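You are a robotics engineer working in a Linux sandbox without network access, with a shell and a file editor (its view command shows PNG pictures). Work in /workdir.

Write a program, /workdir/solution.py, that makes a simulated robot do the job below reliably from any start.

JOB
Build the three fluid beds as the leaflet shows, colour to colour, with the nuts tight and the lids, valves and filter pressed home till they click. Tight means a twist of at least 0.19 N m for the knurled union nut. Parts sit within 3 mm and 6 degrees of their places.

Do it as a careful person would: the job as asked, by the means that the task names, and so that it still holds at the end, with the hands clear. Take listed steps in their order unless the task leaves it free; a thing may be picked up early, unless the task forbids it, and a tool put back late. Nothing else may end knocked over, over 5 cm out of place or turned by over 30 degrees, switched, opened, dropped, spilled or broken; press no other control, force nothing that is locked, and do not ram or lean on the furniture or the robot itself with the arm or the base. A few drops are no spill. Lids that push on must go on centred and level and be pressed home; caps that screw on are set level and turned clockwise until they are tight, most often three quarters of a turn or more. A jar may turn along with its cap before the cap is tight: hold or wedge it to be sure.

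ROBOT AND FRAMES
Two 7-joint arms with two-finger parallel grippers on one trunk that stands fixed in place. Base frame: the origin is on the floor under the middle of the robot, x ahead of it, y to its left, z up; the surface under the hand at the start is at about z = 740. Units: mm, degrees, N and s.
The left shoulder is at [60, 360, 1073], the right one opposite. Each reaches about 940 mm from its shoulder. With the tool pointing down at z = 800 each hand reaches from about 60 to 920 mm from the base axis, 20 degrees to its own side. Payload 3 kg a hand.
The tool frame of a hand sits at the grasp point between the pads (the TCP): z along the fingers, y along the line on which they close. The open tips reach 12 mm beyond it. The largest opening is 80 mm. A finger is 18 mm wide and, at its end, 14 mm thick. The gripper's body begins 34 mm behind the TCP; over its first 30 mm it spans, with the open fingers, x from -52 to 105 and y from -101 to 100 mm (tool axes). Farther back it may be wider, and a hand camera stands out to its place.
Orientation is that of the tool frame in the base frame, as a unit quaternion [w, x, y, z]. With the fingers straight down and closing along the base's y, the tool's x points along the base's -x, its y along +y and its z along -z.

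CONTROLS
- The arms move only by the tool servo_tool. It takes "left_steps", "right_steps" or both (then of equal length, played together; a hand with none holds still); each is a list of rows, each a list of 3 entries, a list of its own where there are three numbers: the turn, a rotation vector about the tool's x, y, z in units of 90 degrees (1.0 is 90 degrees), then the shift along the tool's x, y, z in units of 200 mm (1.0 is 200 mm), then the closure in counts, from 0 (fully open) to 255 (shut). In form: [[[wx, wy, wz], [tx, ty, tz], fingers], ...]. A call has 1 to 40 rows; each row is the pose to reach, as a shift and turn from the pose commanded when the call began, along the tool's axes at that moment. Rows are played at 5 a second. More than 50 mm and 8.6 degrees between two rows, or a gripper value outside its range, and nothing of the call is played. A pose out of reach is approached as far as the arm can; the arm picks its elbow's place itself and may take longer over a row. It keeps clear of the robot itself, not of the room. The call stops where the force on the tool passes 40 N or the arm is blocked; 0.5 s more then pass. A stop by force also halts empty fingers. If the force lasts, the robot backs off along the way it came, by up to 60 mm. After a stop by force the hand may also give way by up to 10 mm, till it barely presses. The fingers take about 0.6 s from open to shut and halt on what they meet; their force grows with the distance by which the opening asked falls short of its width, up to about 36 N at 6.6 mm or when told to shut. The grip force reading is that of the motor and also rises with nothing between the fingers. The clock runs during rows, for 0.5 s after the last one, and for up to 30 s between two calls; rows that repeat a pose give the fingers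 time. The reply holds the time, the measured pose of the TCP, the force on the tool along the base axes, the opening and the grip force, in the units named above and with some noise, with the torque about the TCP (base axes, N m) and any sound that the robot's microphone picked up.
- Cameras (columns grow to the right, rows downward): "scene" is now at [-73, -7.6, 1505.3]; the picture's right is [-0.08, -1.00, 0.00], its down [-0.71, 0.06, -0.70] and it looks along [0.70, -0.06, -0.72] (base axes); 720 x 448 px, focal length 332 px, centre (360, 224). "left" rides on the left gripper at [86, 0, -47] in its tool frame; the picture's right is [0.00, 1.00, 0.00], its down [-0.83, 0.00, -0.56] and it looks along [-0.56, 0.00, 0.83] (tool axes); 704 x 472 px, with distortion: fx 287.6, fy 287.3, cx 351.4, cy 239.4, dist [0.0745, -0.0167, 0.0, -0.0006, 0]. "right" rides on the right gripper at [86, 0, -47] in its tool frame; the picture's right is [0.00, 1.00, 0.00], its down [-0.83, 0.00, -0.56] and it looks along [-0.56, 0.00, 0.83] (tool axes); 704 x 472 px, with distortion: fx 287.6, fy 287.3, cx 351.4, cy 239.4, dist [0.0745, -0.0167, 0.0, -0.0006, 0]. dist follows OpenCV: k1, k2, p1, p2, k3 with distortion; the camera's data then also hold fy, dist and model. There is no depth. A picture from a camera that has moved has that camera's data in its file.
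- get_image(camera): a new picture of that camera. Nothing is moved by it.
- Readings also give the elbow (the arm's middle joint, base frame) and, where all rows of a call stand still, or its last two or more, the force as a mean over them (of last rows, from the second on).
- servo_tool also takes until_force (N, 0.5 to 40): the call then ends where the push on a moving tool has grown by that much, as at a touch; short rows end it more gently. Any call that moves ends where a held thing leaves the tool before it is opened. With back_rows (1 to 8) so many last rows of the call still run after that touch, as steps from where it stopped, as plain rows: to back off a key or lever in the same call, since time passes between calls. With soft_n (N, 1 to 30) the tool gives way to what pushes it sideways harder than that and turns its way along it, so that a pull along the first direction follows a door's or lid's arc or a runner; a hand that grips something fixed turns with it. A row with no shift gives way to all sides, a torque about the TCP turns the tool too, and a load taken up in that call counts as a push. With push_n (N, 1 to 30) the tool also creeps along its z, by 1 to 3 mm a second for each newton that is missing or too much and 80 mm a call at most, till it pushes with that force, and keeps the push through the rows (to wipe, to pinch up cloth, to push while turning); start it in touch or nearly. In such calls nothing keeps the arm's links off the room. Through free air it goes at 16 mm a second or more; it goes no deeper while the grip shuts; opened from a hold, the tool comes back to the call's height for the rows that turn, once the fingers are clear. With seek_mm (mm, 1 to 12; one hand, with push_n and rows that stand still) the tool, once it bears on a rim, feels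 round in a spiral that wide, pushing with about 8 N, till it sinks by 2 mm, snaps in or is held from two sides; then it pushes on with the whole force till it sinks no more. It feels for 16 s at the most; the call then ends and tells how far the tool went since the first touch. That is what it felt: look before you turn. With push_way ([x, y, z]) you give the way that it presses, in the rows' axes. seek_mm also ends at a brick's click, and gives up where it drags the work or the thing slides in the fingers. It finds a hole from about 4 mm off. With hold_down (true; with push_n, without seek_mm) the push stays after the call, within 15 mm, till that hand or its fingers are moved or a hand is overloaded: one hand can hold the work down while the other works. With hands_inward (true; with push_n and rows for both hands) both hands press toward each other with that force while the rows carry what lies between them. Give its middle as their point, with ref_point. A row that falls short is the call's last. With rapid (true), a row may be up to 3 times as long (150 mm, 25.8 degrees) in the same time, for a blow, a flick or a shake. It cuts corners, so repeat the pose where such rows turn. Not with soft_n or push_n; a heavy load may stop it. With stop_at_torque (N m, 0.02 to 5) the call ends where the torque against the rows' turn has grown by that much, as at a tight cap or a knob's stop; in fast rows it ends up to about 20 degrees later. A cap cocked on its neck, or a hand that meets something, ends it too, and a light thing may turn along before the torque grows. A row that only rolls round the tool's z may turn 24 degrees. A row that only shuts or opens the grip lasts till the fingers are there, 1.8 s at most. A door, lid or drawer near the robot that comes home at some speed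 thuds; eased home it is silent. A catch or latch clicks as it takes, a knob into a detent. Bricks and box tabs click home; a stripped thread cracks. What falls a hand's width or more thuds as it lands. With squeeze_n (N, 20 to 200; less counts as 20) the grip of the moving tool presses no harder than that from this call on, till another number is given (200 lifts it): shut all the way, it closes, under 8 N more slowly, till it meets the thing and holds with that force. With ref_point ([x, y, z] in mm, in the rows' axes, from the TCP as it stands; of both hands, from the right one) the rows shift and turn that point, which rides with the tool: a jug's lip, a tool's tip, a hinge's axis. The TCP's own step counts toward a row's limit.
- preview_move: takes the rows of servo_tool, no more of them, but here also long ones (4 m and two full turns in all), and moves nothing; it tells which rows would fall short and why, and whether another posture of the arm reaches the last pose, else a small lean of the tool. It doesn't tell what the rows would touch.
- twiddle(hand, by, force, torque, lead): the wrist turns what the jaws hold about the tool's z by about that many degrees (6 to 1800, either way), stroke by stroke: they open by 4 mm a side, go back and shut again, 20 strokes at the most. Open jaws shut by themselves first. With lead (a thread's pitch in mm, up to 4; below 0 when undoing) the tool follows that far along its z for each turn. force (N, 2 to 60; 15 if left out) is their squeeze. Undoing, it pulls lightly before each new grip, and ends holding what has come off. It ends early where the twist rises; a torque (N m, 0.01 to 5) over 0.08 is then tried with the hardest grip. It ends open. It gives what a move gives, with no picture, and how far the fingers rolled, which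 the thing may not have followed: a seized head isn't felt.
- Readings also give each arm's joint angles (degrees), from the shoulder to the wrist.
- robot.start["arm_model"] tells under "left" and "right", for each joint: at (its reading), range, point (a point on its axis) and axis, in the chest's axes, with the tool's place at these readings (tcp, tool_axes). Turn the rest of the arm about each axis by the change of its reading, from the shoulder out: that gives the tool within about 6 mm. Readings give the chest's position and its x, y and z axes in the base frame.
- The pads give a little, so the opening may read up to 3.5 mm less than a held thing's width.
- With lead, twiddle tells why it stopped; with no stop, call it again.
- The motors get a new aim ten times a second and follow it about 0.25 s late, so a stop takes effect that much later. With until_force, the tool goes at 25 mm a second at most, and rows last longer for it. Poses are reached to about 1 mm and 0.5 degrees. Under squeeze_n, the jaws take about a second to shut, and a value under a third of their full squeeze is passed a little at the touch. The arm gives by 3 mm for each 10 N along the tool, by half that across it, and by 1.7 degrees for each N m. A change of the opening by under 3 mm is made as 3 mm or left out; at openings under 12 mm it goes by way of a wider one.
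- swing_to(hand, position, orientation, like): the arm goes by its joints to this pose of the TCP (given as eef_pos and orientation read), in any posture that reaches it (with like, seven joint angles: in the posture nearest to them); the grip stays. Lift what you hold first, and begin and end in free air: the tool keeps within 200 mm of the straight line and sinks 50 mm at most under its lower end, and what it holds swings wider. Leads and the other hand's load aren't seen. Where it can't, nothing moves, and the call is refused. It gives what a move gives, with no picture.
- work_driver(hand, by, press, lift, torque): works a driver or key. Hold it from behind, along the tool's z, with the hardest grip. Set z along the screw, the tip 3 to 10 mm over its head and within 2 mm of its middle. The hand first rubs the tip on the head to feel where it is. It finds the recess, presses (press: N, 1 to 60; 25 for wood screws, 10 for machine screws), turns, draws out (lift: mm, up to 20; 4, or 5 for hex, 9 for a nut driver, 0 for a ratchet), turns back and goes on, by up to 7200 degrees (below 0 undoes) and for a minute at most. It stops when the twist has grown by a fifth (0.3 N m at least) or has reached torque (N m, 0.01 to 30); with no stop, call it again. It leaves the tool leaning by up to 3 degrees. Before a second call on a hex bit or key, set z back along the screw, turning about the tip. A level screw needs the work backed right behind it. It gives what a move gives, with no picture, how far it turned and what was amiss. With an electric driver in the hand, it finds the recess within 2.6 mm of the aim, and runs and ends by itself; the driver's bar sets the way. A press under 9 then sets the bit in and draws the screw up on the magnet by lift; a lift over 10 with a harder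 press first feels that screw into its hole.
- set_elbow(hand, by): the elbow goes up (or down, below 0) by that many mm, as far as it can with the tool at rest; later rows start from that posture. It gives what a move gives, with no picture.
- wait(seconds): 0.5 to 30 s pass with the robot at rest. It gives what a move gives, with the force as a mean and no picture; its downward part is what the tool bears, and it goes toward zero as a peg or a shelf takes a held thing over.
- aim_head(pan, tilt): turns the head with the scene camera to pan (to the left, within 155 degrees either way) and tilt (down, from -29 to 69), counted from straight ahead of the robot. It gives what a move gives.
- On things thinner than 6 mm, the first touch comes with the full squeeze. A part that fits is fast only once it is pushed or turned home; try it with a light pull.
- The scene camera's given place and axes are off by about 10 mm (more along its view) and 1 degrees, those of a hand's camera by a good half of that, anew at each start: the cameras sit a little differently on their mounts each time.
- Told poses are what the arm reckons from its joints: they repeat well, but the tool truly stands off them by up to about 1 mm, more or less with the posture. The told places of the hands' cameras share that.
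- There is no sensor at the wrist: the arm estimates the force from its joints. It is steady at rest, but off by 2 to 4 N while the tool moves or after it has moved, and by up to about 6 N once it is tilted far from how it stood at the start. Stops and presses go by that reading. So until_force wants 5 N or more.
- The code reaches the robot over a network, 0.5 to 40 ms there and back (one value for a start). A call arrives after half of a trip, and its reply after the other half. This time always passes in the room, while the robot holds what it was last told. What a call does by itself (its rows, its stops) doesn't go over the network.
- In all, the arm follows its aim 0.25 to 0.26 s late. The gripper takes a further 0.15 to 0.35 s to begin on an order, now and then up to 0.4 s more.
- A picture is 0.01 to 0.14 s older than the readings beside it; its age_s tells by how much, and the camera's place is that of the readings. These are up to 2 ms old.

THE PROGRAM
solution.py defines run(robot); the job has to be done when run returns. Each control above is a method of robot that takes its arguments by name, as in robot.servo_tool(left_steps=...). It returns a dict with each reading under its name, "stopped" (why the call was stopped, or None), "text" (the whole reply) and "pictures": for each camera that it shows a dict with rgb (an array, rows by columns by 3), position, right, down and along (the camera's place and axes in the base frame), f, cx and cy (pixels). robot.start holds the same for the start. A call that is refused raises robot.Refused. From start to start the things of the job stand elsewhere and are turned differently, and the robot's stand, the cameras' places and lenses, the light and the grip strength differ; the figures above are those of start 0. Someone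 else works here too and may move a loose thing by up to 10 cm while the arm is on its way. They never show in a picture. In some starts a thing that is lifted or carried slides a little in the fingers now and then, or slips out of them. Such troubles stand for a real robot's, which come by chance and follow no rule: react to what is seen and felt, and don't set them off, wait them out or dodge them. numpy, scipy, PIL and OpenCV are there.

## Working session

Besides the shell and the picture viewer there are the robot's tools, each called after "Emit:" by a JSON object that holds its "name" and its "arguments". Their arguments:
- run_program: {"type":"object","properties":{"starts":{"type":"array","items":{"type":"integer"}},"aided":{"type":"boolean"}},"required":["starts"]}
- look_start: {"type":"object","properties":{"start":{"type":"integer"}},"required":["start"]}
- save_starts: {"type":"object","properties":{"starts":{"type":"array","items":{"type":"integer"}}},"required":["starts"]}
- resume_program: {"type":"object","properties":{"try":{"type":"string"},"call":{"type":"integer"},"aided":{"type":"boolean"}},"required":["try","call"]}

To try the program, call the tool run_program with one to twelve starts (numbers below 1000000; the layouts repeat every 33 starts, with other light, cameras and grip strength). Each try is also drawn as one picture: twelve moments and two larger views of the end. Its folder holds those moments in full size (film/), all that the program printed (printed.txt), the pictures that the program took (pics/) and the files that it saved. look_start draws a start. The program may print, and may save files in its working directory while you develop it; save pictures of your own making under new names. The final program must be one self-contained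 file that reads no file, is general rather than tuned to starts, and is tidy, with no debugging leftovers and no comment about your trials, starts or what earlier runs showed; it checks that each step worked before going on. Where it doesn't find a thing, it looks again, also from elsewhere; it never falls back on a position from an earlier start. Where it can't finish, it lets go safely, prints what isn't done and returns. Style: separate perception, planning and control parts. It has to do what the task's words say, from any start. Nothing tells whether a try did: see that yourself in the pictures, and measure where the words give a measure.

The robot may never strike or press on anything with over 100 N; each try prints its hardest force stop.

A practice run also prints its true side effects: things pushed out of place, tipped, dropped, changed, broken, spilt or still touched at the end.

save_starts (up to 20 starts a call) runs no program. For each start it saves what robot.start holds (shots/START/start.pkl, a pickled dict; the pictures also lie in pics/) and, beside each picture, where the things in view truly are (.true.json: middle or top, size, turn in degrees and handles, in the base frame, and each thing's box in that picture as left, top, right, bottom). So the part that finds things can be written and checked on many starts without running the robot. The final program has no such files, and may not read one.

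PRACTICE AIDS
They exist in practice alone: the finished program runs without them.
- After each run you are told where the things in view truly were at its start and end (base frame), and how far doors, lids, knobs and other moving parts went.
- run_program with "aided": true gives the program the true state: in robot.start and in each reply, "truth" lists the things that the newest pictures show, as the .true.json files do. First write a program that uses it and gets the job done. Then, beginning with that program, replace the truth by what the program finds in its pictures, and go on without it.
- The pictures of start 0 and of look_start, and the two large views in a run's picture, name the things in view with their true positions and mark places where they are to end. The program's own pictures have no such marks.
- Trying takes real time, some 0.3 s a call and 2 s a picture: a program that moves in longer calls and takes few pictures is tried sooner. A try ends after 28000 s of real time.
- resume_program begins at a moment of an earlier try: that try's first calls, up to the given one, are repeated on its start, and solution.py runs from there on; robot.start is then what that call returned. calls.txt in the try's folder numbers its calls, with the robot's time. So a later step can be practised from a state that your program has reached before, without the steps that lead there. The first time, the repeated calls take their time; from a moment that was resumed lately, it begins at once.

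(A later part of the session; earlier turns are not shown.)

View /workdir/runs/043_start7/film.png

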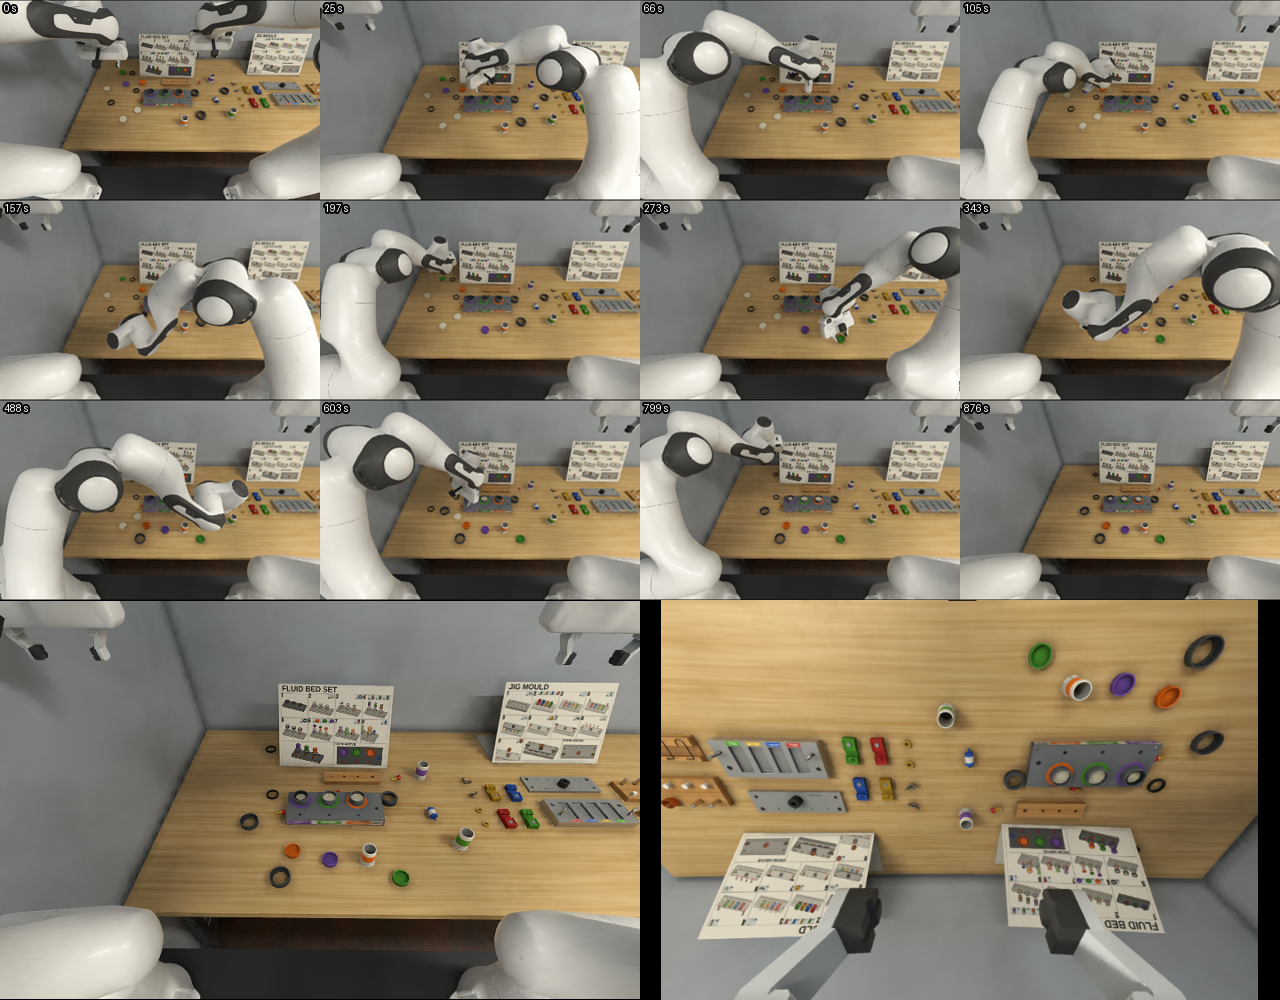

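```bash
cd /workdir; grep -n -v "\. servo\|\. swing" runs/043_start7/log.txt | cut -c1-200 | sed -n '/ring/,$p' | grep -n "" | sed -n '1,10p'; echo ...; awk '$1>=340 && $1<=392' runs/043_start7/log.txt | cut -c1-190
```

```text
1:495: 343    633   fit ring [ 0. 95. 17.] t0 h0
2:496: 343    633    take ring [565.4 338.5 744.9] t0 h-156 
3:498: 345    638       look take
4:499: 345    638     measure ring [565.4 338.5 744.9] t0 h-156  left
5:500: 345    638      -> ring [564.7 338.1 744.5] t0 h0 
6:503: 348    643       look take
7:504: 348    643     measure ring [564.7 338.1 744.5] t0 h0  left
8:505: 348    643      -> ring [564.5 338.4 744.5] t0 h0 
9:506: 348    643     grip ring [564.5 338.4 744.5] t0 h0 
10:510: 351    649      held ring [ -0.3 -18.5  12.7] t180 h-180 left yaw -15 lean 0 open 19
...
 340    630       . servo l 2 [ 625.8 -110.4  819.1] F [ 1.1 -0.3 -1.5] Mz -0.06 w 53.0 q [42 51 -2 78  2 51 38] 
 340    630    check disc [  0. -95.   8.] t0 h0
 340    630     inspect disc [  0. -95.   8.] t0 h0
 341    632        . servo l 7 [ 653.1 -121.4  868.2] F [ 0.8 -0.3 -1.4] Mz -0.02 w 53.0 q [38 53  2 67 -2 60 15] 
 342    633        . servo l 2 [ 653.1 -121.4  868.3] F [ 0.8 -0.3 -1.4] Mz 0.0 w 79.9 q [38 53  2 67 -2 60 15] 
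 343    633        look inspect
 343    633      seen disc [ 627.1 -110.5  775. ] t1 h160 rise -1.5 
 343    633   CKPT 3 0
 343    633  persist
 343    633   find_missing
 343    633   fit ring [ 0. 95. 17.] t0 h0
 343    633    take ring [565.4 338.5 744.9] t0 h-156 
 344    638       . servo l 17 [618.2 324.7 860.6] F [ 1.2 -1.2 -0.9] Mz -0.02 w 79.9 q [ 12  29  -8 108   0  62 -11] 
 345    638       look take
 345    638     measure ring [565.4 338.5 744.9] t0 h-156  left
 345    638      -> ring [564.7 338.1 744.5] t0 h0 
 346    641       . servo l 2 [618.2 324.5 860.5] F [ 1.2 -1.2 -1. ] Mz -0.01 w 19.0 q [ 12  29  -8 108   0  62 -11] 
 347    643       . servo l 6 [569.3 356.  801. ] F [ 0.4 -0.7 -0.5] Mz -0.02 w 19.0 q [  7  23  -6 135   6  23 -19] 
 348    643       look take
 348    643     measure ring [564.7 338.1 744.5] t0 h0  left
 348    643      -> ring [564.5 338.4 744.5] t0 h0 
 348    643     grip ring [564.5 338.4 744.5] t0 h0 
 349    645        . servo l 10 until_f [568.9 355.8 757.2] F [2.3 0.1 0.1] Mz 0.05 w 19.0 q [  6  30  -4 133   7  18 -20] 
 350    647        . servo l 2 [568.9 355.8 757.2] F [2.3 0.  0. ] Mz 0.05 w 6.1 q [  6  30  -4 133   7  18 -20] 
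 351    649        . servo l 3 until_f [568.9 356.2 787. ] F [ 1.5 -1.4 -1.5] Mz -0.14 w 6.1 q [  6  25  -5 134   6  21 -19] 
 351    649      held ring [ -0.3 -18.5  12.7] t180 h-180 left yaw -15 lean 0 open 19
 351    649    insert ring [ 0. 95. 17.] t0 h0
 351    649     line_up ring [ 0. 95. 17.] t0 h0
 352    653        . servo l 17 [626.8  98.3 831.3] F [ 1.7 -0.5  0.1] Mz 0.02 w 6.1 q [ 32  33  -7 110   7  37  20] 
 353    654        . servo l 2 [626.7  98.2 831.2] F [ 1.6 -0.4  0. ] Mz 0.01 w 6.1 q [ 32  33  -7 110   7  37  20] 
 354    654        look line_up
 354    654      inhand ring [ -0.3 -18.5  12.7] -> [  0.5 -19.3  13.3] swing 0.2 tilt 0.2  
 354    654      lined aim [626.6  79.6 791.1] nominal [626.8  79.5 785.5] depth 4.5
 355    655       . servo l 4 [626.8  98.6 811.6] F [ 0.7 -1.1  0.2] Mz -0.03 w 6.1 q [ 32  35  -7 110   7  35  20] 
 356    657       . servo l 5 until_f [626.8  98.4 805. ] F [ 0.9 -0.3  0.1] Mz 0.08 w 6.1 q [ 32  36  -7 110   7  35  20] 
 357    658       . servo l 2 [626.8  98.4 805. ] F [ 0.8 -0.5  0.2] Mz 0.1 w 16.3 q [ 32  36  -7 110   7  35  20] 
 358    659       . servo l 2 [627.   98.3 819.7] F [ 0.1 -0.7 -0.2] Mz -0.21 w 16.3 q [ 32  34  -7 110   7  36  21] 
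 358    659    check ring [ 0. 95. 17.] t0 h0
 358    659     inspect ring [ 0. 95. 17.] t0 h0
 359    661        . servo l 7 [652.3  67.6 876.6] F [ 0.4 -0.3 -1.3] Mz -0.1 w 16.3 q [ 28  33  -2 101   2  46   0] 
 360    662        . servo l 2 [652.3  67.7 876.6] F [ 0.7 -0.2 -1. ] Mz -0.1 w 79.9 q [ 28  33  -2 101   2  46   0] 
 361    662        look inspect
 361    662      seen ring [626.8  79.5 785.7] t1 h14 rise 0.1 
 361    662   CKPT 4 0
 361    662  persist
 361    662   find_missing
 361    662   fit ring [ 0.  0. 17.] t0 h0
 361    662    set_aside ring [874.  237.9 744.5] t1 h-137
 361    662     take ring [874.  237.9 744.5] t1 h-137 
 362    666        . servo l 12 [866.5 246.1 871.4] F [-0.8 -1.   0.1] Mz -0.08 w 79.9 q [  5  61   3  54   4  57 -40] 
 363    666        look take
 363    666      measure ring [874.  237.9 744.5] t1 h-137  left
 363    666       -> ring [873.3 238.3 744.5] t0 h0 
 364    669        . servo l 2 [866.6 246.  871.6] F [-0.8 -0.9  0.2] Mz -0.06 w 19.0 q [  5  61   3  54   4  57 -40] 
 365    671        . servo l 6 [860.1 225.8 800.5] F [ 0.7 -2.3 -0.5] Mz 0.06 w 19.0 q [  3  63   8  66   9  37 -46] 
 366    671        look take
 366    671      measure ring [873.3 238.3 744.5] t0 h0  left
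 366    671       TROUBLE the ring is no longer where it was
 366    671   find_missing
 366    671   fit ring [ 0.  0. 17.] t0 h0
 366    671    set_aside ring [912.8 228.8 743.8] t1 h149
 366    671     look_round [912.8 228.8 743.8]
 367    676        . servo l 22 [815.4 229.2 904.8] F [ 0.6 -0.6 -0.4] Mz -0.01 w 19.0 q [   2   40    6   97  -40   10 -137] 
 368    678        . servo l 2 [815.3 229.8 905.8] F [-0.2 -0.7 -0.3] Mz -0.09 w 79.9 q [   2   40    6   97  -40   10 -137] 
 369    678        look look_round
 370    683        . servo l 24 [862.3 253.5 924.2] F [ 0.8 -0.2  0.2] Mz -0.07 w 79.9 q [  7  52   0  63   5  53 -20] 
 371    683        look look_round
 372    685        . servo l 5 [830.5 244.7 964.6] F [ 0.8 -2.1  0.3] Mz 0.01 w 79.9 q [12 42 -4 76  4 50 -4] 
 373    685        look look_round
 373    685     measure ring [912.8 228.8 743.8] t1 h149  left
 373    685      TROUBLE the ring is no longer where it was
 373    685   find_missing
 373    685   fit ring [ 0.  0. 17.] t0 h0
 373    685    set_aside ring [941.2 222.1 744.2] t0 h-166
 373    685     look_round [941.2 222.1 744.2]
 374    690        . servo l 22 [ 833.4  224.7 1003.6] F [ 0.8 -0.4  1.1] Mz -0.06 w 79.9 q [   4   35    8   88  -32   34 -132] 
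 375    692        . servo l 4 [833.  223.  954.1] F [ 0.  -1.2  0.5] Mz -0.07 w 79.9 q [   0   38   11   93  -36   18 -142] 
 376    692        look look_round
 377    699        . servo l 32 [864.8 258.5 964.8] F [-0.3 -1.1 -0.9] Mz -0.08 w 79.9 q [  5  51   3  60   2  58 -19] 
 378    699        look look_round
 379    700        . servo l 5 [ 824.6  243.3 1013.5] F [ 0.1 -0.3 -0.3] Mz -0.06 w 79.9 q [ 9 38 -1 75  1 55 -2] 
 380    700        look look_round
 380    700     measure ring [941.2 222.1 744.2] t0 h-166  left
 380    700      -> ring [941.1 222.1 744.5] t0 h0 
 380    700     untangle 
 380    700      TROUBLE no hand can get at the ring
 380    700   find_missing
 380    700   fit ring [ 0.  0. 17.] t0 h0
 380    700    set_aside ring [941.1 222.1 744.5] t0 h0
 380    700     look_round [941.1 222.1 744.5]
 381    708        . servo l 22 [ 832.4  224.5 1000.7] F [ 0.6 -0.6  0.5] Mz 0.07 w 79.9 q [   1   35   13   88  -36   34 -129] 
 382    710        . servo l 4 [833.3 222.4 954.7] F [-0.1 -1.   0. ] Mz 0.01 w 79.9 q [  -4   39   15   92  -41   19 -139] 
 383    710        look look_round
 384    717        . servo l 32 [865.3 258.4 964.6] F [-0.4  0.  -0.6] Mz -0.14 w 79.9 q [  3  51   6  60  -1  58 -18] 
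 385    717        look look_round
 386    718        . servo l 5 [ 824.8  243.5 1013.5] F [ 0.3 -0.2  0.5] Mz -0.05 w 79.9 q [ 7 38  3 75 -1 55 -1] 
 387    718        look look_round
 387    718     measure ring [941.1 222.1 744.5] t0 h0  left
 387    718      -> ring [940.8 222.2 744.5] t0 h0 
 387    718     untangle 
 387    718      TROUBLE no hand can get at the ring
 387    718   find_missing
 387    718   fit ring [ 0.  0. 17.] t0 h0
 387    718    set_aside ring [940.8 222.2 744.5] t0 h0
 387    718     look_round [940.8 222.2 744.5]
 388    727        . servo l 22 [ 831.9  225.1 1000.6] F [ 1.1 -0.6  0.1] Mz 0.14 w 79.9 q [  -2   36   16   88  -39   35 -129] 
 389    728        . servo l 4 [832.8 223.4 954.1] F [0.1 0.  0.2] Mz 0.07 w 79.9 q [  -6   39   17   92  -43   19 -138] 
 390    728        look look_round
 391    735        . servo l 32 [864.4 259.  964.1] F [ 0.  -0.2 -0.5] Mz 0.02 w 79.9 q [  2  51   8  61  -3  58 -18] 
 392    735        look look_round
```

```bash
cd /workdir; cat dev/src/g_plan.py
```

```text
# ======================================================================================
# Planning: clearance, grasps, free spots and routes
# ======================================================================================

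HAND_BODY = np.vstack(
    [grid_points([-18, 0, 18], np.linspace(-102, 102, 21), [-34, -58, -83, -108]),
     grid_points([-52, -42, -32], [-16, 0, 16], [-45, -62, -80]),
     grid_points([-25, 0, 25], [-90, -68], [-115, -155])]
    + [grid_points([x], [-13, 0, 13], [z]) for x, z in
       [(35, -85), (55, -75), (73, -61), (85, -55), (97, -49), (103, -58), (109, -68), (90, -82)]]
    + [circle(np.array([0, 0, z]), radius, 12)[0] for z, radius in [(-110, 45), (-150, 50), (-200, 65), (-250, 65)]])

# The fingertips' height over the foot of a standing part, and where along a lying part they may take it.
TIP_HEIGHT = {"disc": 5.5, "ring": 4.5, "tube": 40.0, "nut": 12.0, "lid": 8.0, "valve": 25.0, "filter": 30.0}
STATIONS = {"valve": (12, 16, 8, -3, -7), "filter": (4, -4, 12, -12, 17, -20)}
# The soft ring stays round only when it is held by its wall: the opening then, and its middle's offset.
WALL_GRIP, WALL_OFFSET = 7.0, 18.5
# Distances from the shoulder: beyond the first, few grasps are left to choose from, and beyond the second none.
FAR, OUT_OF_REACH = 880.0, 970.0
# The opening at which the fingertips push a part along.
FORK_OPENING = 8

# Leans of the hand: to stand a valve or the filter up, to get at an awkward part, to tip one over.
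RAISING_LEAN, AWKWARD_LEANS, TIPPING_LEANS = -47.0, (0, 10, -15, 20, 30, -30, 42, -47), (-50, -47, 40, 45)

# How far from level a part may be put down and still fall back into place.
SLANT_LIMIT = {"disc": 55, "ring": 55, "tube": 15, "nut": 42, "lid": 42, "valve": 40, "filter": 40}
# A lid is stood on its edge a little aslant, so that it meets the table before the hand's camera does.
LID_ON_EDGE = -2.0

# A fitted tube keeps the palm off its nut, so the pads' corners take the nut from the side, just short of its axis.
PAD_CORNER, NUT_GRIP_HEIGHT = np.array([-9.0, 0.8, 12.0]), 28.0
# Pads that slip far on a tight nut are wedged off it, so its last turn is made in short, gentle strokes.
SHORT_STROKE, LAST_TURN = 13.0, 60.0

# Heights of the TCP: clear of the work, ready to begin, and parked out of the other arm's way.
CLEAR_HEIGHT, READY_HEIGHT, PARKED_HEIGHT = 970.0, 1060.0, 1330.0
# The room left under a carried part, in case it slides down in the fingers.
SLIDE_ROOM = 22.0
# The most that a joint can turn from one waypoint to the next.
WRIST_PACE = 25.0
# How far the middle of the forearm stays from things on the table, and from the wall.
WRIST_ROOM, WALL_ROOM = 85.0, 158.0


@lru_cache(maxsize=200)
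def hand_points(opening):
    depths, *outline = np.array(FINGER_SECTIONS, float)[::-1].T
    fingers = []
    for z, side in product((12, 7, 2, -5, -14, -24), (1, -1)):
        half, inner, outer = (np.interp(z, depths, values) for values in outline)
        across = side * (opening / 2 + np.linspace(inner, outer, 4))
        fingers.append(grid_points(np.linspace(-half, half, 5), across, [z]))
    return np.vstack(fingers + [HAND_BODY])


def hand_at(position, rotation, opening):
    return hand_points(round(opening)) @ rotation.T + position


def swept(points, way, step=10.0):
    """Points all along their way."""
    shares = np.linspace(0, 1, int(np.linalg.norm(way) / step) + 2)
    return (points + shares[:, None, None] * way).reshape(-1, 3)


def clearance(points, solids, enough=20.0):
    for solid in solids:
        if not isinstance(solid, Body) or ((points - solid.centre) ** 2).sum(1).min() < (40 + enough) ** 2:
            enough = min(enough, float(solid.distance(points).min()))
    return enough


def view_pose(target, distance, yaw, lean):
    rotation = tool_rotation(yaw, lean)
    return target - rotation @ (CAMERA_PLACE + distance * CAMERA_SIGHT), rotation


def centred(held):
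    """How a part sits in the tool's frame once the pads have closed on it."""
    axis = held.axis if abs(held.axis[1]) > 0.7 else unit(held.axis * [1, 0, 1])
    x, y, z = held.centre
    return replace(held, centre=np.array([x, np.sign(y) * WALL_OFFSET * (held.kind == "ring"), z]), axis=axis)


def by_cost(grasps, like):
    """Grasps from best to worst, in favour of those turned like the given rotation."""
    return sorted(grasps, key=lambda g: g.cost - (0 if like is None else np.trace(like.T @ g.rotation) > 2.97))


def lean_for(held, elevation):
    """The lean of the hand that brings a held part's axis nearest to this elevation, and what is left."""
    leans = np.radians(np.arange(-50, 50.1, 0.25))
    heights = -held.axis[0] * np.sin(leans) - held.axis[2] * np.cos(leans)
    misses = np.abs(np.degrees(np.arcsin(np.clip(heights, -1, 1))) - elevation)
    best = np.argmin(misses + 10 * np.abs(leans))
    return float(np.degrees(leans[best])), float(misses[best])


def holding_pose(held, centre, yaw, elevation=90.0):
    """The tool's pose that puts a held part's middle at `centre`."""
    rotation = tool_rotation(yaw, lean_for(held, elevation)[0])
    return centre - rotation @ held.centre, rotation


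def fitting_pose(held, seat, frame, yaw):
    """The tool's pose when it has brought a held part as far into its seat as it can."""
    position, rotation = holding_pose(held, frame.to_base(seat.centre), yaw)
    return at_height(position, max(position[2], frame.origin[2] + RELEASE_HEIGHT.get(seat.kind, 0))), rotation


def resting_pose(held, spot, yaw, elevation):
    """The tool's pose that puts a held part on this spot of the table, or as near it as the fingers allow."""
    part = held.carried(*holding_pose(held, spot, yaw, elevation)).resting_on(spot[2])
    position, rotation = holding_pose(held, part.centre, yaw, elevation)
    return position + max(spot[2] + 1 - hand_at(position, rotation, 70)[:, 2].min(), 0) * UP, rotation


def likeliest_offset(misses, yaw):
    """Where to try next for a seat that was missed at these offsets. The camera errs most along its sight."""
    offsets = grid_points(np.arange(-5, 5.1, 0.25), np.arange(-3, 3.1, 0.25), [0])
    chance = 1 / (1 + (offsets[:, 0] / 2) ** 2 + offsets[:, 1] ** 2) ** 2
    offsets = offsets @ turn(UP, yaw).T
    for miss in misses:
        chance *= 1 - 0.8 * np.exp(-(np.linalg.norm(offsets - miss * [1, 1, 0], axis=1) / 1.05) ** 4)
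    return offsets[chance.argmax()]


def rests(kind):
    """The elevations of its axis at which a part can be put down, the handiest first."""
    lying = LID_ON_EDGE if kind == "lid" else LYING_SLOPE.get(kind, 0.0)
    return [lying] if kind in STATIONS else [90.0, lying, -90.0]


def resting_elevations(part):
    """How a part is to be put down: righted, by way of its side if it is overturned, or failing that as it lies."""
    if part.tilt > 135:
        return rests(part.kind)[-2:]
    return rests(part.kind)[:2 if part.kind == "tube" and part.tilt > 20 else 1]


def grip_lines(part):
    """Ways to take a part: yaw, place of the fingertips, width between the pads, room needed, drawback."""
    for yaw in np.arange(0, 360, 15) + (heading(part.axis) if part.tilt > 5 else 0):
        skew = abs(direction(yaw + 90) @ part.axis)
        if abs(part.axis[2]) > 0.8 or part.kind == "ring":
            along = (TIP_HEIGHT[part.kind] if part.axis[2] > 0 else 3) - part.layers[-1][1]
            tips = part.centre + along * part.axis * np.sign(part.axis[2])
            width = part.girth(along, 99) if part.axis[2] > 0 else 2 * part.radius
            if skew < 0.1 and part.kind == "ring":
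                for offset in (WALL_OFFSET, -WALL_OFFSET):
                    yield yaw, tips + offset * direction(yaw + 90), WALL_GRIP, WALL_GRIP, 0.0
            elif skew < 0.1:
                yield yaw, tips, width, width, 0.0
            elif skew < 0.35 and part.kind != "ring":
                yield yaw, tips, width, width + 30 * skew, 10 * skew
        elif skew < 0.52:
            for rank, station in enumerate(STATIONS.get(part.kind, (0, 15) if part.kind == "tube" else (0,))):
                width = part.girth(station - 8, station + 8)
                for depth, drawback in ((min(width / 2 - 1.8, 11), 0), (3.5, 2)):
                    yield (yaw, part.centre + station * part.axis - depth * UP, width, width + 20 * skew,
                           drawback + 0.6 * rank + 10 * skew)
        elif skew > 0.95 and part.kind in STATIONS:
            length = part.layers[-1][1] - part.layers[0][0]
            for shift in (0, 2, -2, 4, -4, 6, -6):
                yield (yaw, at_height(part.centre + shift * direction(yaw), part.foot + 2), length, length + 2,
                       2.5 + 0.3 * abs(shift) + 60 * (1 - skew))


def far_grip_lines(part, outward):
    """More ways to take a flat part that lies far out: a little short of its middle, or off to one side."""
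    if part.kind in ("disc", "lid", "nut") and abs(part.axis[2]) > 0.99:
        tips, width = at_height(part.centre, part.foot + TIP_HEIGHT[part.kind]), 2 * part.radius
        for yaw, short, aside in product(range(-40, 41, 5), (0, 5), (0, -6, 6)):
            place = tips - short * direction(outward + yaw) + aside * direction(outward + yaw + 90)
            for flip in (0, 180):
                yield outward + yaw + flip, place, width, width + 2 * abs(aside), 0.6 + 0.3 * (short + abs(aside))


@dataclass
class Grasp:
    side: str
    position: np.ndarray
    rotation: np.ndarray
    width: float
    opening: float
    held: Body
    cost: float


@dataclass
class Strokes:
    """How a hand turns a nut: from the first yaw to the last, again and again."""
    side: str
    axis_point: np.ndarray
    lean: float
    first: float
    last: float
    shortfall: float = 4.0
    squeeze: float = 200.0

    @property
    def middle(self):
        return (self.first + self.last) / 2

    def next(self, turn_left):
        """The stroke for a nut that has this far to go."""
        span = self.first - self.last
        if turn_left > LAST_TURN + SHORT_STROKE:
            return replace(self, last=self.first - min(turn_left - LAST_TURN, span))
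        half = min(SHORT_STROKE, span - 3) / 2
        return replace(self, first=self.middle + half, last=self.middle - half, shortfall=1.5, squeeze=29.0)

    def pose(self, yaw):
        rotation = tool_rotation(yaw, self.lean)
        return self.axis_point - self.shortfall * direction(yaw) - rotation @ PAD_CORNER, rotation

    def arc(self, start, end, shift=np.zeros(3), sink=0.0):
        shares = np.linspace(0, 1, int(np.ceil(abs(end - start) / 6)) + 1)[1:]
        poses = [self.pose(start + (end - start) * share) for share in shares]
        return [(position + shift - sink * share * UP, rotation) for (position, rotation), share in zip(poses, shares)]


@dataclass
class Planner:
    bench: Bench
    reaches: dict
    shunned: list = field(default_factory=list)

    def supposing(self, loose, fitted=None):
        """A planner for the bench with other parts on it."""
        bench = copy(self.bench)
        bench.loose, bench.fitted = loose, bench.fitted if fitted is None else fitted
        return replace(self, bench=bench)

    def solids_round(self, side, place):
        """All solids but those that are stacked at this place."""
        return [solid for solid in self.bench.solids(side)
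                if not (isinstance(solid, Body) and flat_distance(solid.centre, place) < 9)]

    def shun(self, side, position, rotation):
        """Keeps later plans away from a pose that the arm didn't get to."""
        self.shunned.append((side, position, rotation))

    def within_reach(self, side, position, rotation, spare=0.0):
        reach = self.reaches[side]
        to_wall = self.bench.wall.beyond(reach.wrist(position, rotation)) - reach.FOREARM_RADIUS - reach.FOREARM_BULGE
        return reach.allows(position, rotation, spare) and reach.sign * position[1] > -330 and to_wall > 32 + spare

    def comfortable(self, side, position, rotation, spare=0.0):
        """Whether the arm can hold a pose with its joints off their stops and its wrist off all things."""
        reach, manifold = self.reaches[side], self.bench.manifold(side)
        if not self.within_reach(side, position, rotation) or any(
                arm == side and flat_distance(position, place) < 25 and np.trace(rotation.T @ turned) > 2.9
                for arm, place, turned in self.shunned):
            return False
        wrist, slant = reach.wrist(position, rotation), np.hypot(*rotation[:2, 2])
        tall = [body for body in manifold.bodies + self.bench.loose if body.top > manifold.table + 45]
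        room = min(clearance(wrist[None], tall, 250), wrist[2] - manifold.table - 10) - WRIST_ROOM
        if room < 0 or (slant < 0.44 and room > reach.FOREARM_BULGE * slant + 3 * spare):
            return room > 0
        joints, margin = reach.posture(position, rotation)
        return margin > 8 + spare and clearance(reach.forearm(joints), tall, 250) > WRIST_ROOM + 3 * spare

    def is_burdened(self, part):
        """Whether another loose part lies on this one."""
        higher = [other for other in self.bench.loose if other.centre[2] > part.centre[2]]
        return clearance(part.rim_points() + 8 * UP, higher) < -1

    def grasps(self, part, side, leans, spare, drawbacks=99.0):
        """The grasps by one arm that keep clear of all else."""
        reach, table, found = self.reaches[side], self.bench.manifold(side).table, []
        solids, away = self.bench.solids(side, but=part), part.centre - reach.shoulder
        lines = list(grip_lines(part)) if np.linalg.norm(away) < OUT_OF_REACH else []
        if lines and np.linalg.norm(away) > FAR:
            lines += far_grip_lines(part, heading(away))
        for (yaw, tips, width, span, drawback), lean in product(lines, leans):
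            rotation, edge = tool_rotation(yaw, lean), 9 * np.clip(lean / 40, -1, 1)
            position = tips - rotation @ [edge, 0, 12] - 3 * UP * (lean != 0 and part.tilt < 20)
            position[2] += max(table + 1.5 - (position + rotation @ [9 * np.sign(lean), 0, 12])[2], 0)
            if drawback > drawbacks or not self.within_reach(side, position, rotation):
                continue
            held = centred(part.held_by(position, rotation))
            for gap in (min(6, 40 - span / 2), 3):
                points = hand_at(position, rotation, span + 2 * gap)
                free = clearance(points, solids, 6.0)
                if (free > 1.3 + spare and points[-len(HAND_BODY):, 2].min() > table + 6
                        and part.distance(points, hollow=part.kind == "ring").min() > 1
                        and clearance(swept(points[:-len(HAND_BODY)], 25 * UP), solids, 2.0) > 1):
                    cost = (drawback + 0.05 * abs(lean) + 0.01 * abs(reach.roll(position, yaw) + 20)
                            + 0.1 * max(reach.stretch(position, rotation) - 690, 0)
                            - 0.7 * free - 0.3 * gap - 0.004 * reach.sign * position[1])
< truncated lines 293-321 >
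...e, spare=0.0, righting=False):
        """Any grasp from which the part can be put down again, or None."""
        for elevation in resting_elevations(part)[:1 if righting else None]:
            leans = TIPPING_LEANS if abs(90 - part.tilt - elevation) > 50 else AWKWARD_LEANS
            grasps = [grasp for side in sides for grasp in self.grasps(part, side, leans, spare)]
            for limit, grasp in product((12, SLANT_LIMIT[part.kind]), by_cost(grasps, like)):
                if (lean_for(grasp.held, elevation)[1] < limit - 1
                        and self.comfortable(grasp.side, grasp.position, grasp.rotation, spare)):
                    return grasp
        return None

    def escapes(self, part):
        """Ways in which a part can slide to where a hand can take it, the best first."""
        solids, yaw = self.bench.solids(but=part), self.bench.manifold().frame.yaw
        points = part.rim_points() + 4 * UP
        squeeze, ways = min(clearance(points, solids), 0) - 1.5, []
        for azimuth, length in product(range(0, 360, 15), (25, 45, 70, 100, 135)):
            way = length * direction(yaw + azimuth)
            around = circle(part.centre + way, part.radius + 24, 16)[0]
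            if clearance(swept(points, way), solids) > squeeze:
                cramped = np.mean(np.min([solid.distance(around) for solid in solids], 0) < 1)
                ways.append((600 * cramped + length, way))
        without = self.supposing([other for other in self.bench.loose if other is not part])
        for _, way in sorted(ways, key=lambda option: option[0])[:40]:
            moved = replace(part, centre=part.centre + way)
            if without.moving_grasp(moved.resting_on(self.bench.floor_at(moved.centre)), self.reaches, spare=1):
                yield way

    def shove(self, part):
        """How the fingertips can push a part along: the side, the tool's first pose and its way; or None."""
        solids = self.bench.solids(but=part)
        for way in self.escapes(part):
            behind = at_height(part.centre, part.foot + 3) - (part.extent(-unit(way)) + 3) * unit(way)
            sides = sorted(self.reaches, key=lambda side: -self.reaches[side].sign * behind[1])
            for lean, spin, side in product((0, 20, -20, 40, -40), (0, 180, 90, -90), sides):
                rotation = tool_rotation(heading(way) + spin, lean)
                tips = hand_at(np.zeros(3), rotation, FORK_OPENING)[:-len(HAND_BODY)]
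                tips = tips[tips[:, 2] < tips[:, 2].min() + part.top - part.foot]
                position = behind - (tips @ unit(way)).max() * unit(way) - tips[:, 2].min() * UP
                hand = hand_at(position, rotation, FORK_OPENING)
                if (hand[-len(HAND_BODY):, 2].min() > part.foot + 6
                        and all(self.within_reach(side, position + share * way, rotation) for share in (0, 1))
                        and clearance(swept(hand, 30 * UP), solids + [part], 2.0) > 1.3
                        and clearance(swept(hand, way), solids, 2.0) > 1.3
                        and all(self.comfortable(side, position + share * way, rotation) for share in (0, 1))):
                    return side, position, rotation, way
        return None

    def free_spots(self, side):
        """Places on the table with room all round, away from the work; first those before the manifold."""
        bench = self.bench
        near = bench.frames[side].to_base([-190, 130 * self.reaches[side].sign, 0])
        spots = Map(bench.low, bench.high, 20.0).points.reshape(-1, 3) + bench.manifold(side).table * UP
        room = np.min([solid.distance(spots + 5 * UP) for solid in bench.solids(side)], 0)
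        edge = bench.clutter.to_edge[bench.clutter.patch.index(spots)]
        cost = np.linalg.norm(spots - near, axis=1) - 3 * np.minimum(room, 80)
        good = (room > 45) & (edge > 90) & (bench.manifold().plate.beyond(spots) > 100)
        return spots[good][np.argsort(cost[good])]

    def resting_poses(self, held, elevation, side):
        """The poses in which a hand can put a part down on the table, the best first."""
        solids = self.bench.solids(side)
        offset = heading(holding_pose(held, UP, 0, elevation)[1] @ held.axis) if elevation < 45 else 0
        for spot, course in product(self.free_spots(side)[:150], (0, -30, 30, -60, -90)):
            pose = resting_pose(held, spot, course * self.reaches[side].sign - offset, elevation)
            if (self.within_reach(side, *pose, 25) and clearance(hand_at(*pose, 70), solids) >= 8
                    and self.comfortable(side, *pose)):
                yield pose

    def resting_place(self, held, side):
        """The pose in which to put a part down, if possible so that it is easy to take up again for fitting."""
        bench, steps, limit = self.bench, list(HEIGHTS), SLANT_LIMIT[held.kind]
        seat = next(seat for seat in bench.open_seats() if seat.name == held.name)
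        later = self.supposing([part for part in bench.loose if steps.index(part.kind) >= steps.index(held.kind)],
                               [body for body in bench.seats if steps.index(body.kind) <= steps.index(held.kind)])
        elevations = sorted(rests(held.kind), key=lambda elevation: max(lean_for(held, elevation)[1], limit))
        for pose in self.resting_poses(held, elevations[0], side):
            part = held.carried(*pose).resting_on(bench.manifold(side).table)
            if (later.fitting_grasp(part, seat, self.reaches, spare=4) if elevations[0] > 45 or held.kind in STATIONS
                    else self.moving_grasp(part, self.reaches, spare=4, righting=True)):
                return pose
        for elevation in elevations:
            for pose in self.resting_poses(held, elevation, side):
                return pose
        raise Trouble(f"there is no free place for the {held}")

    def blocker(self, part):
        """The loose part that is most in the way of taking this one, or None."""
        grasp = self.supposing([]).moving_grasp(part, self.reaches)
        if grasp is None:
            return None
        points = np.vstack([hand_at(grasp.position, grasp.rotation, grasp.opening), part.rim_points() + 8 * UP])
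        return self.nearest_loose(points, but=part)

    def nearest_loose(self, points, but=None):
        others = [part for part in self.bench.loose if part is not but and clearance(points, [part]) < 5]
        return min(others, key=lambda part: clearance(points, [part]), default=None)

    def next_for(self, seat):
        """The loose part to be dealt with next for this seat: one that lies on it, or else one that belongs in it."""
        points = swept(self.bench.manifold().frame.to_base(seat.rim_points()), 30 * UP)
        return self.nearest_loose(points) or max((part for part in self.bench.loose if part.name == seat.name),
                                                 key=lambda part: part.centre[1])

    def hemmed_in(self):
        """A loose part that no hand could take once the beds stand, or None."""
        later = self.supposing([], [seat for seat in self.bench.seats if seat.kind != "filter"])
        return next((part for part in self.bench.loose if not later.moving_grasp(part, self.reaches, spare=3)), None)

    def nut_strokes(self, nut):
        """The longest strokes with which a hand can turn this nut."""
        without = self.supposing(self.bench.loose, [body for body in self.bench.fitted if body is not nut])
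        options = []
        for side, lean in product(self.reaches, (50, 38)):
            frame = self.bench.frames[side]
            plan = Strokes(side, frame.to_base(at_height(nut.centre, NUT_GRIP_HEIGHT)), lean, frame.yaw, frame.yaw)
            solids = without.bench.solids(side)

            def possible(yaw):
                return clearance(hand_at(*plan.pose(yaw), 68), solids) > 4 and self.comfortable(side, *plan.pose(yaw))

            if possible(frame.yaw):
                for step in (8, 4, 2, 1, 0.5):
                    while plan.first - frame.yaw < 32 and possible(plan.first + step):
                        plan.first += step
                    while frame.yaw - plan.last < 32 and possible(plan.last - step):
                        plan.last -= step
            options.append(plan)
        return max(options, key=lambda plan: min(plan.first - plan.last, 30)
                   + 0.01 * self.reaches[plan.side].sign * plan.axis_point[1])

    def nut_blocker(self, nut):
        plan = self.supposing([]).nut_strokes(nut)
        yaw = self.bench.frames[plan.side].yaw
        part = self.nearest_loose(np.vstack([hand_at(*pose, 68) for pose in plan.arc(yaw + 14, yaw - 8)]))
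        if part is None:
            raise Trouble("no hand can get at a nut")
        return part

    def tamping_pose(self, part, opening, side):
        """The tool's pose with its fingertips on a part's top, one of them on its high side."""
        solids = self.solids_round(side, part.centre)
        across = heading(part.axis) + 90 if part.tilt > 4 else 0.0
        for lean, spin in product((0, 15, 25), (0, 180, 30, -30, 150, -150, 60, -60, 90, -90)):
            rotation = tool_rotation(across + spin, lean)
            position = at_height(part.centre, part.top) - rotation @ (PAD_CORNER if lean else [0, 0, 12])
            if (clearance(hand_at(position - 5 * UP, rotation, opening), solids) > 4
                    and self.comfortable(side, position, rotation)):
                return position, rotation
        raise Trouble(f"the {part} can't be pressed")

    def overlook(self, side, target, distance, yaw, lean):
        """A pose, as near to the wish as may be, from which the hand's camera looks down on a point."""
        solids = self.bench.solids(side)
        for more, extra, spin in product((0, 15, -15, 30, -30, 45, -55), (0, 50, 110), (0, 45, -45, 90, -90, 180)):
            position, rotation = view_pose(target, distance + extra, yaw + spin, np.clip(lean + more, -50, 50))
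            if (self.reaches[side].allows(position, rotation, 7) and self.comfortable(side, position, rotation)
                    and clearance(hand_at(position, rotation, 80), solids) > 15):
                return position, rotation
        raise Trouble("a place on the table can't be looked at")

    def hazard(self, side, points):
        """How bad it would be if a part fell at these places: on other things, into a socket or off the table."""
        bench, patch = self.bench, Map(self.bench.low, self.bench.high, 10.0)
        ground = patch.points + (bench.manifold(side).table + 5) * UP
        x, y, _ = np.moveaxis(bench.frames[side].from_base(ground), -1, 0)
        hazard = (3 * ramp(np.min([solid.distance(ground) for solid in bench.solids(side)], 0), 40, 20)
                  + 12 * ramp(np.min([np.hypot(x, y - socket) for socket in SOCKET_Y], 0), 70, 40)
                  + 4 * ramp(bench.clutter.to_edge[bench.clutter.patch.index(ground)], 180, 80))
        return hazard[patch.index(points)]

    def courses(self, side, start, goal, laden):
        """Ways across the table, the best first: straight, or by a corner at which the hand turns, upright if far."""
        (p0, r0), (p1, r1) = start, goal
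        if laden:
            p0, p1 = (at_height(end, min(p0[2], p1[2])) for end in (p0, p1))
        middle = (p0 + p1) / 2
        corners = Map(np.minimum(p0, p1) - 180, np.maximum(p0, p1) + 200, 45.0).points.reshape(-1, 3)
        corners = np.vstack([middle, corners + middle[2] * UP])
        ends, shares = np.array([p0, p1])[:, None], np.linspace(0.02, 0.98, 25)[:, None, None, None]
        hazard = self.hazard(side, ends + shares * (corners - ends)).mean(0) if laden else 0
        cost = (np.linalg.norm(corners - ends, axis=2) * (1 + hazard)).sum(0)
        cost[0] -= 60
        yaws = tool_yaw(r0), tool_yaw(r1)
        turning = [r0] + [tool_rotation(yaw) for yaw in yaws if abs(wrap(yaws[1] - yaws[0])) > 50] + [r1]
        for index in np.argsort(cost)[:90]:
            yield [(p0, r0)] + [(corners[index], rotation) for rotation in turning if index] + [(p1, r1)]

    def raised(self, side, poses, angles, cloud, sag):
        """The poses, lifted so that the forearm and these points of the tool, which may sag, clear all; or None."""
        solids, reach, heights, lift = self.bench.solids(side), self.reaches[side], [], 0
        solids.remove(self.bench.wall)
        for (position, rotation), joints in zip(poses, angles):
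            room = min(12.0, 1 + 0.2 * min(flat_distance(position, poses[end][0]) for end in (0, -1)))
            points, forearm = cloud @ rotation.T + position, reach.forearm(joints)
            lowest = min(points[:, 2].min(), forearm[:, 2].min() - reach.FOREARM_RADIUS)
            lift = max(lift - 16, TABLE_Z + 4 + sag - lowest, 0)
            while (clearance(points + lift * UP, solids) < room or clearance(points + (lift - sag) * UP, solids) <= 0
                   or clearance(forearm + lift * UP, solids, 99) < reach.FOREARM_RADIUS + room):
                lift += 8
                if lift > 200:
                    return None
            heights.append(position[2] + lift)
        apart = np.abs(np.subtract.outer(range(len(poses)), range(len(poses))))
        heights = (heights - 14 * np.maximum(apart - 1, 0)).max(1)
        poses = [(at_height(position, z), rotation) for (position, rotation), z in zip(poses, heights)]
        return poses if all(reach.allows(*pose, -5) for pose in poses) else None

    def can_follow(self, side, angles):
        """Whether the joints keep off their stops and within their pace, and the forearm off the wall."""
        reach = self.reaches[side]
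        to_wall = [self.bench.wall.beyond(reach.forearm(joints)).min() for joints in angles]
        to_stops = reach.margin(angles)
        return (min(to_wall) > min(WALL_ROOM, to_wall[0] - 1) and to_stops.min() > min(2, to_stops[0] - 1)
                and np.abs(np.diff(angles, axis=0)).max() < WRIST_PACE)

    def route(self, side, joints, start, goal, opening, held):
        """Waypoints by which the arm gets to a pose without touching anything, or None."""
        reach, sag = self.reaches[side], SLIDE_ROOM if held else 10.0
        cloud = np.vstack([hand_points(round(opening))] + ([held.rim_points()] if held else []))
        for stops in self.courses(side, start, goal, held is not None):
            poses = stops[:1] + reach.through(stops, 12 if held else 17, 3.9)
            if all(reach.allows(*pose, -40) for pose in poses):
                angles = reach.track(joints, reach.between(start, poses[0], 40, 8) + poses)[-len(poses):]
                if reach.margin(angles).min() > -15 and (poses := self.raised(side, poses, angles, cloud, sag)):
                    waypoints = poses[:-1:2] + [poses[-1], goal]
                    if self.can_follow(side, reach.track(joints, [start] + reach.through([start] + waypoints, 40, 8))):
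                        return waypoints
        return None
```

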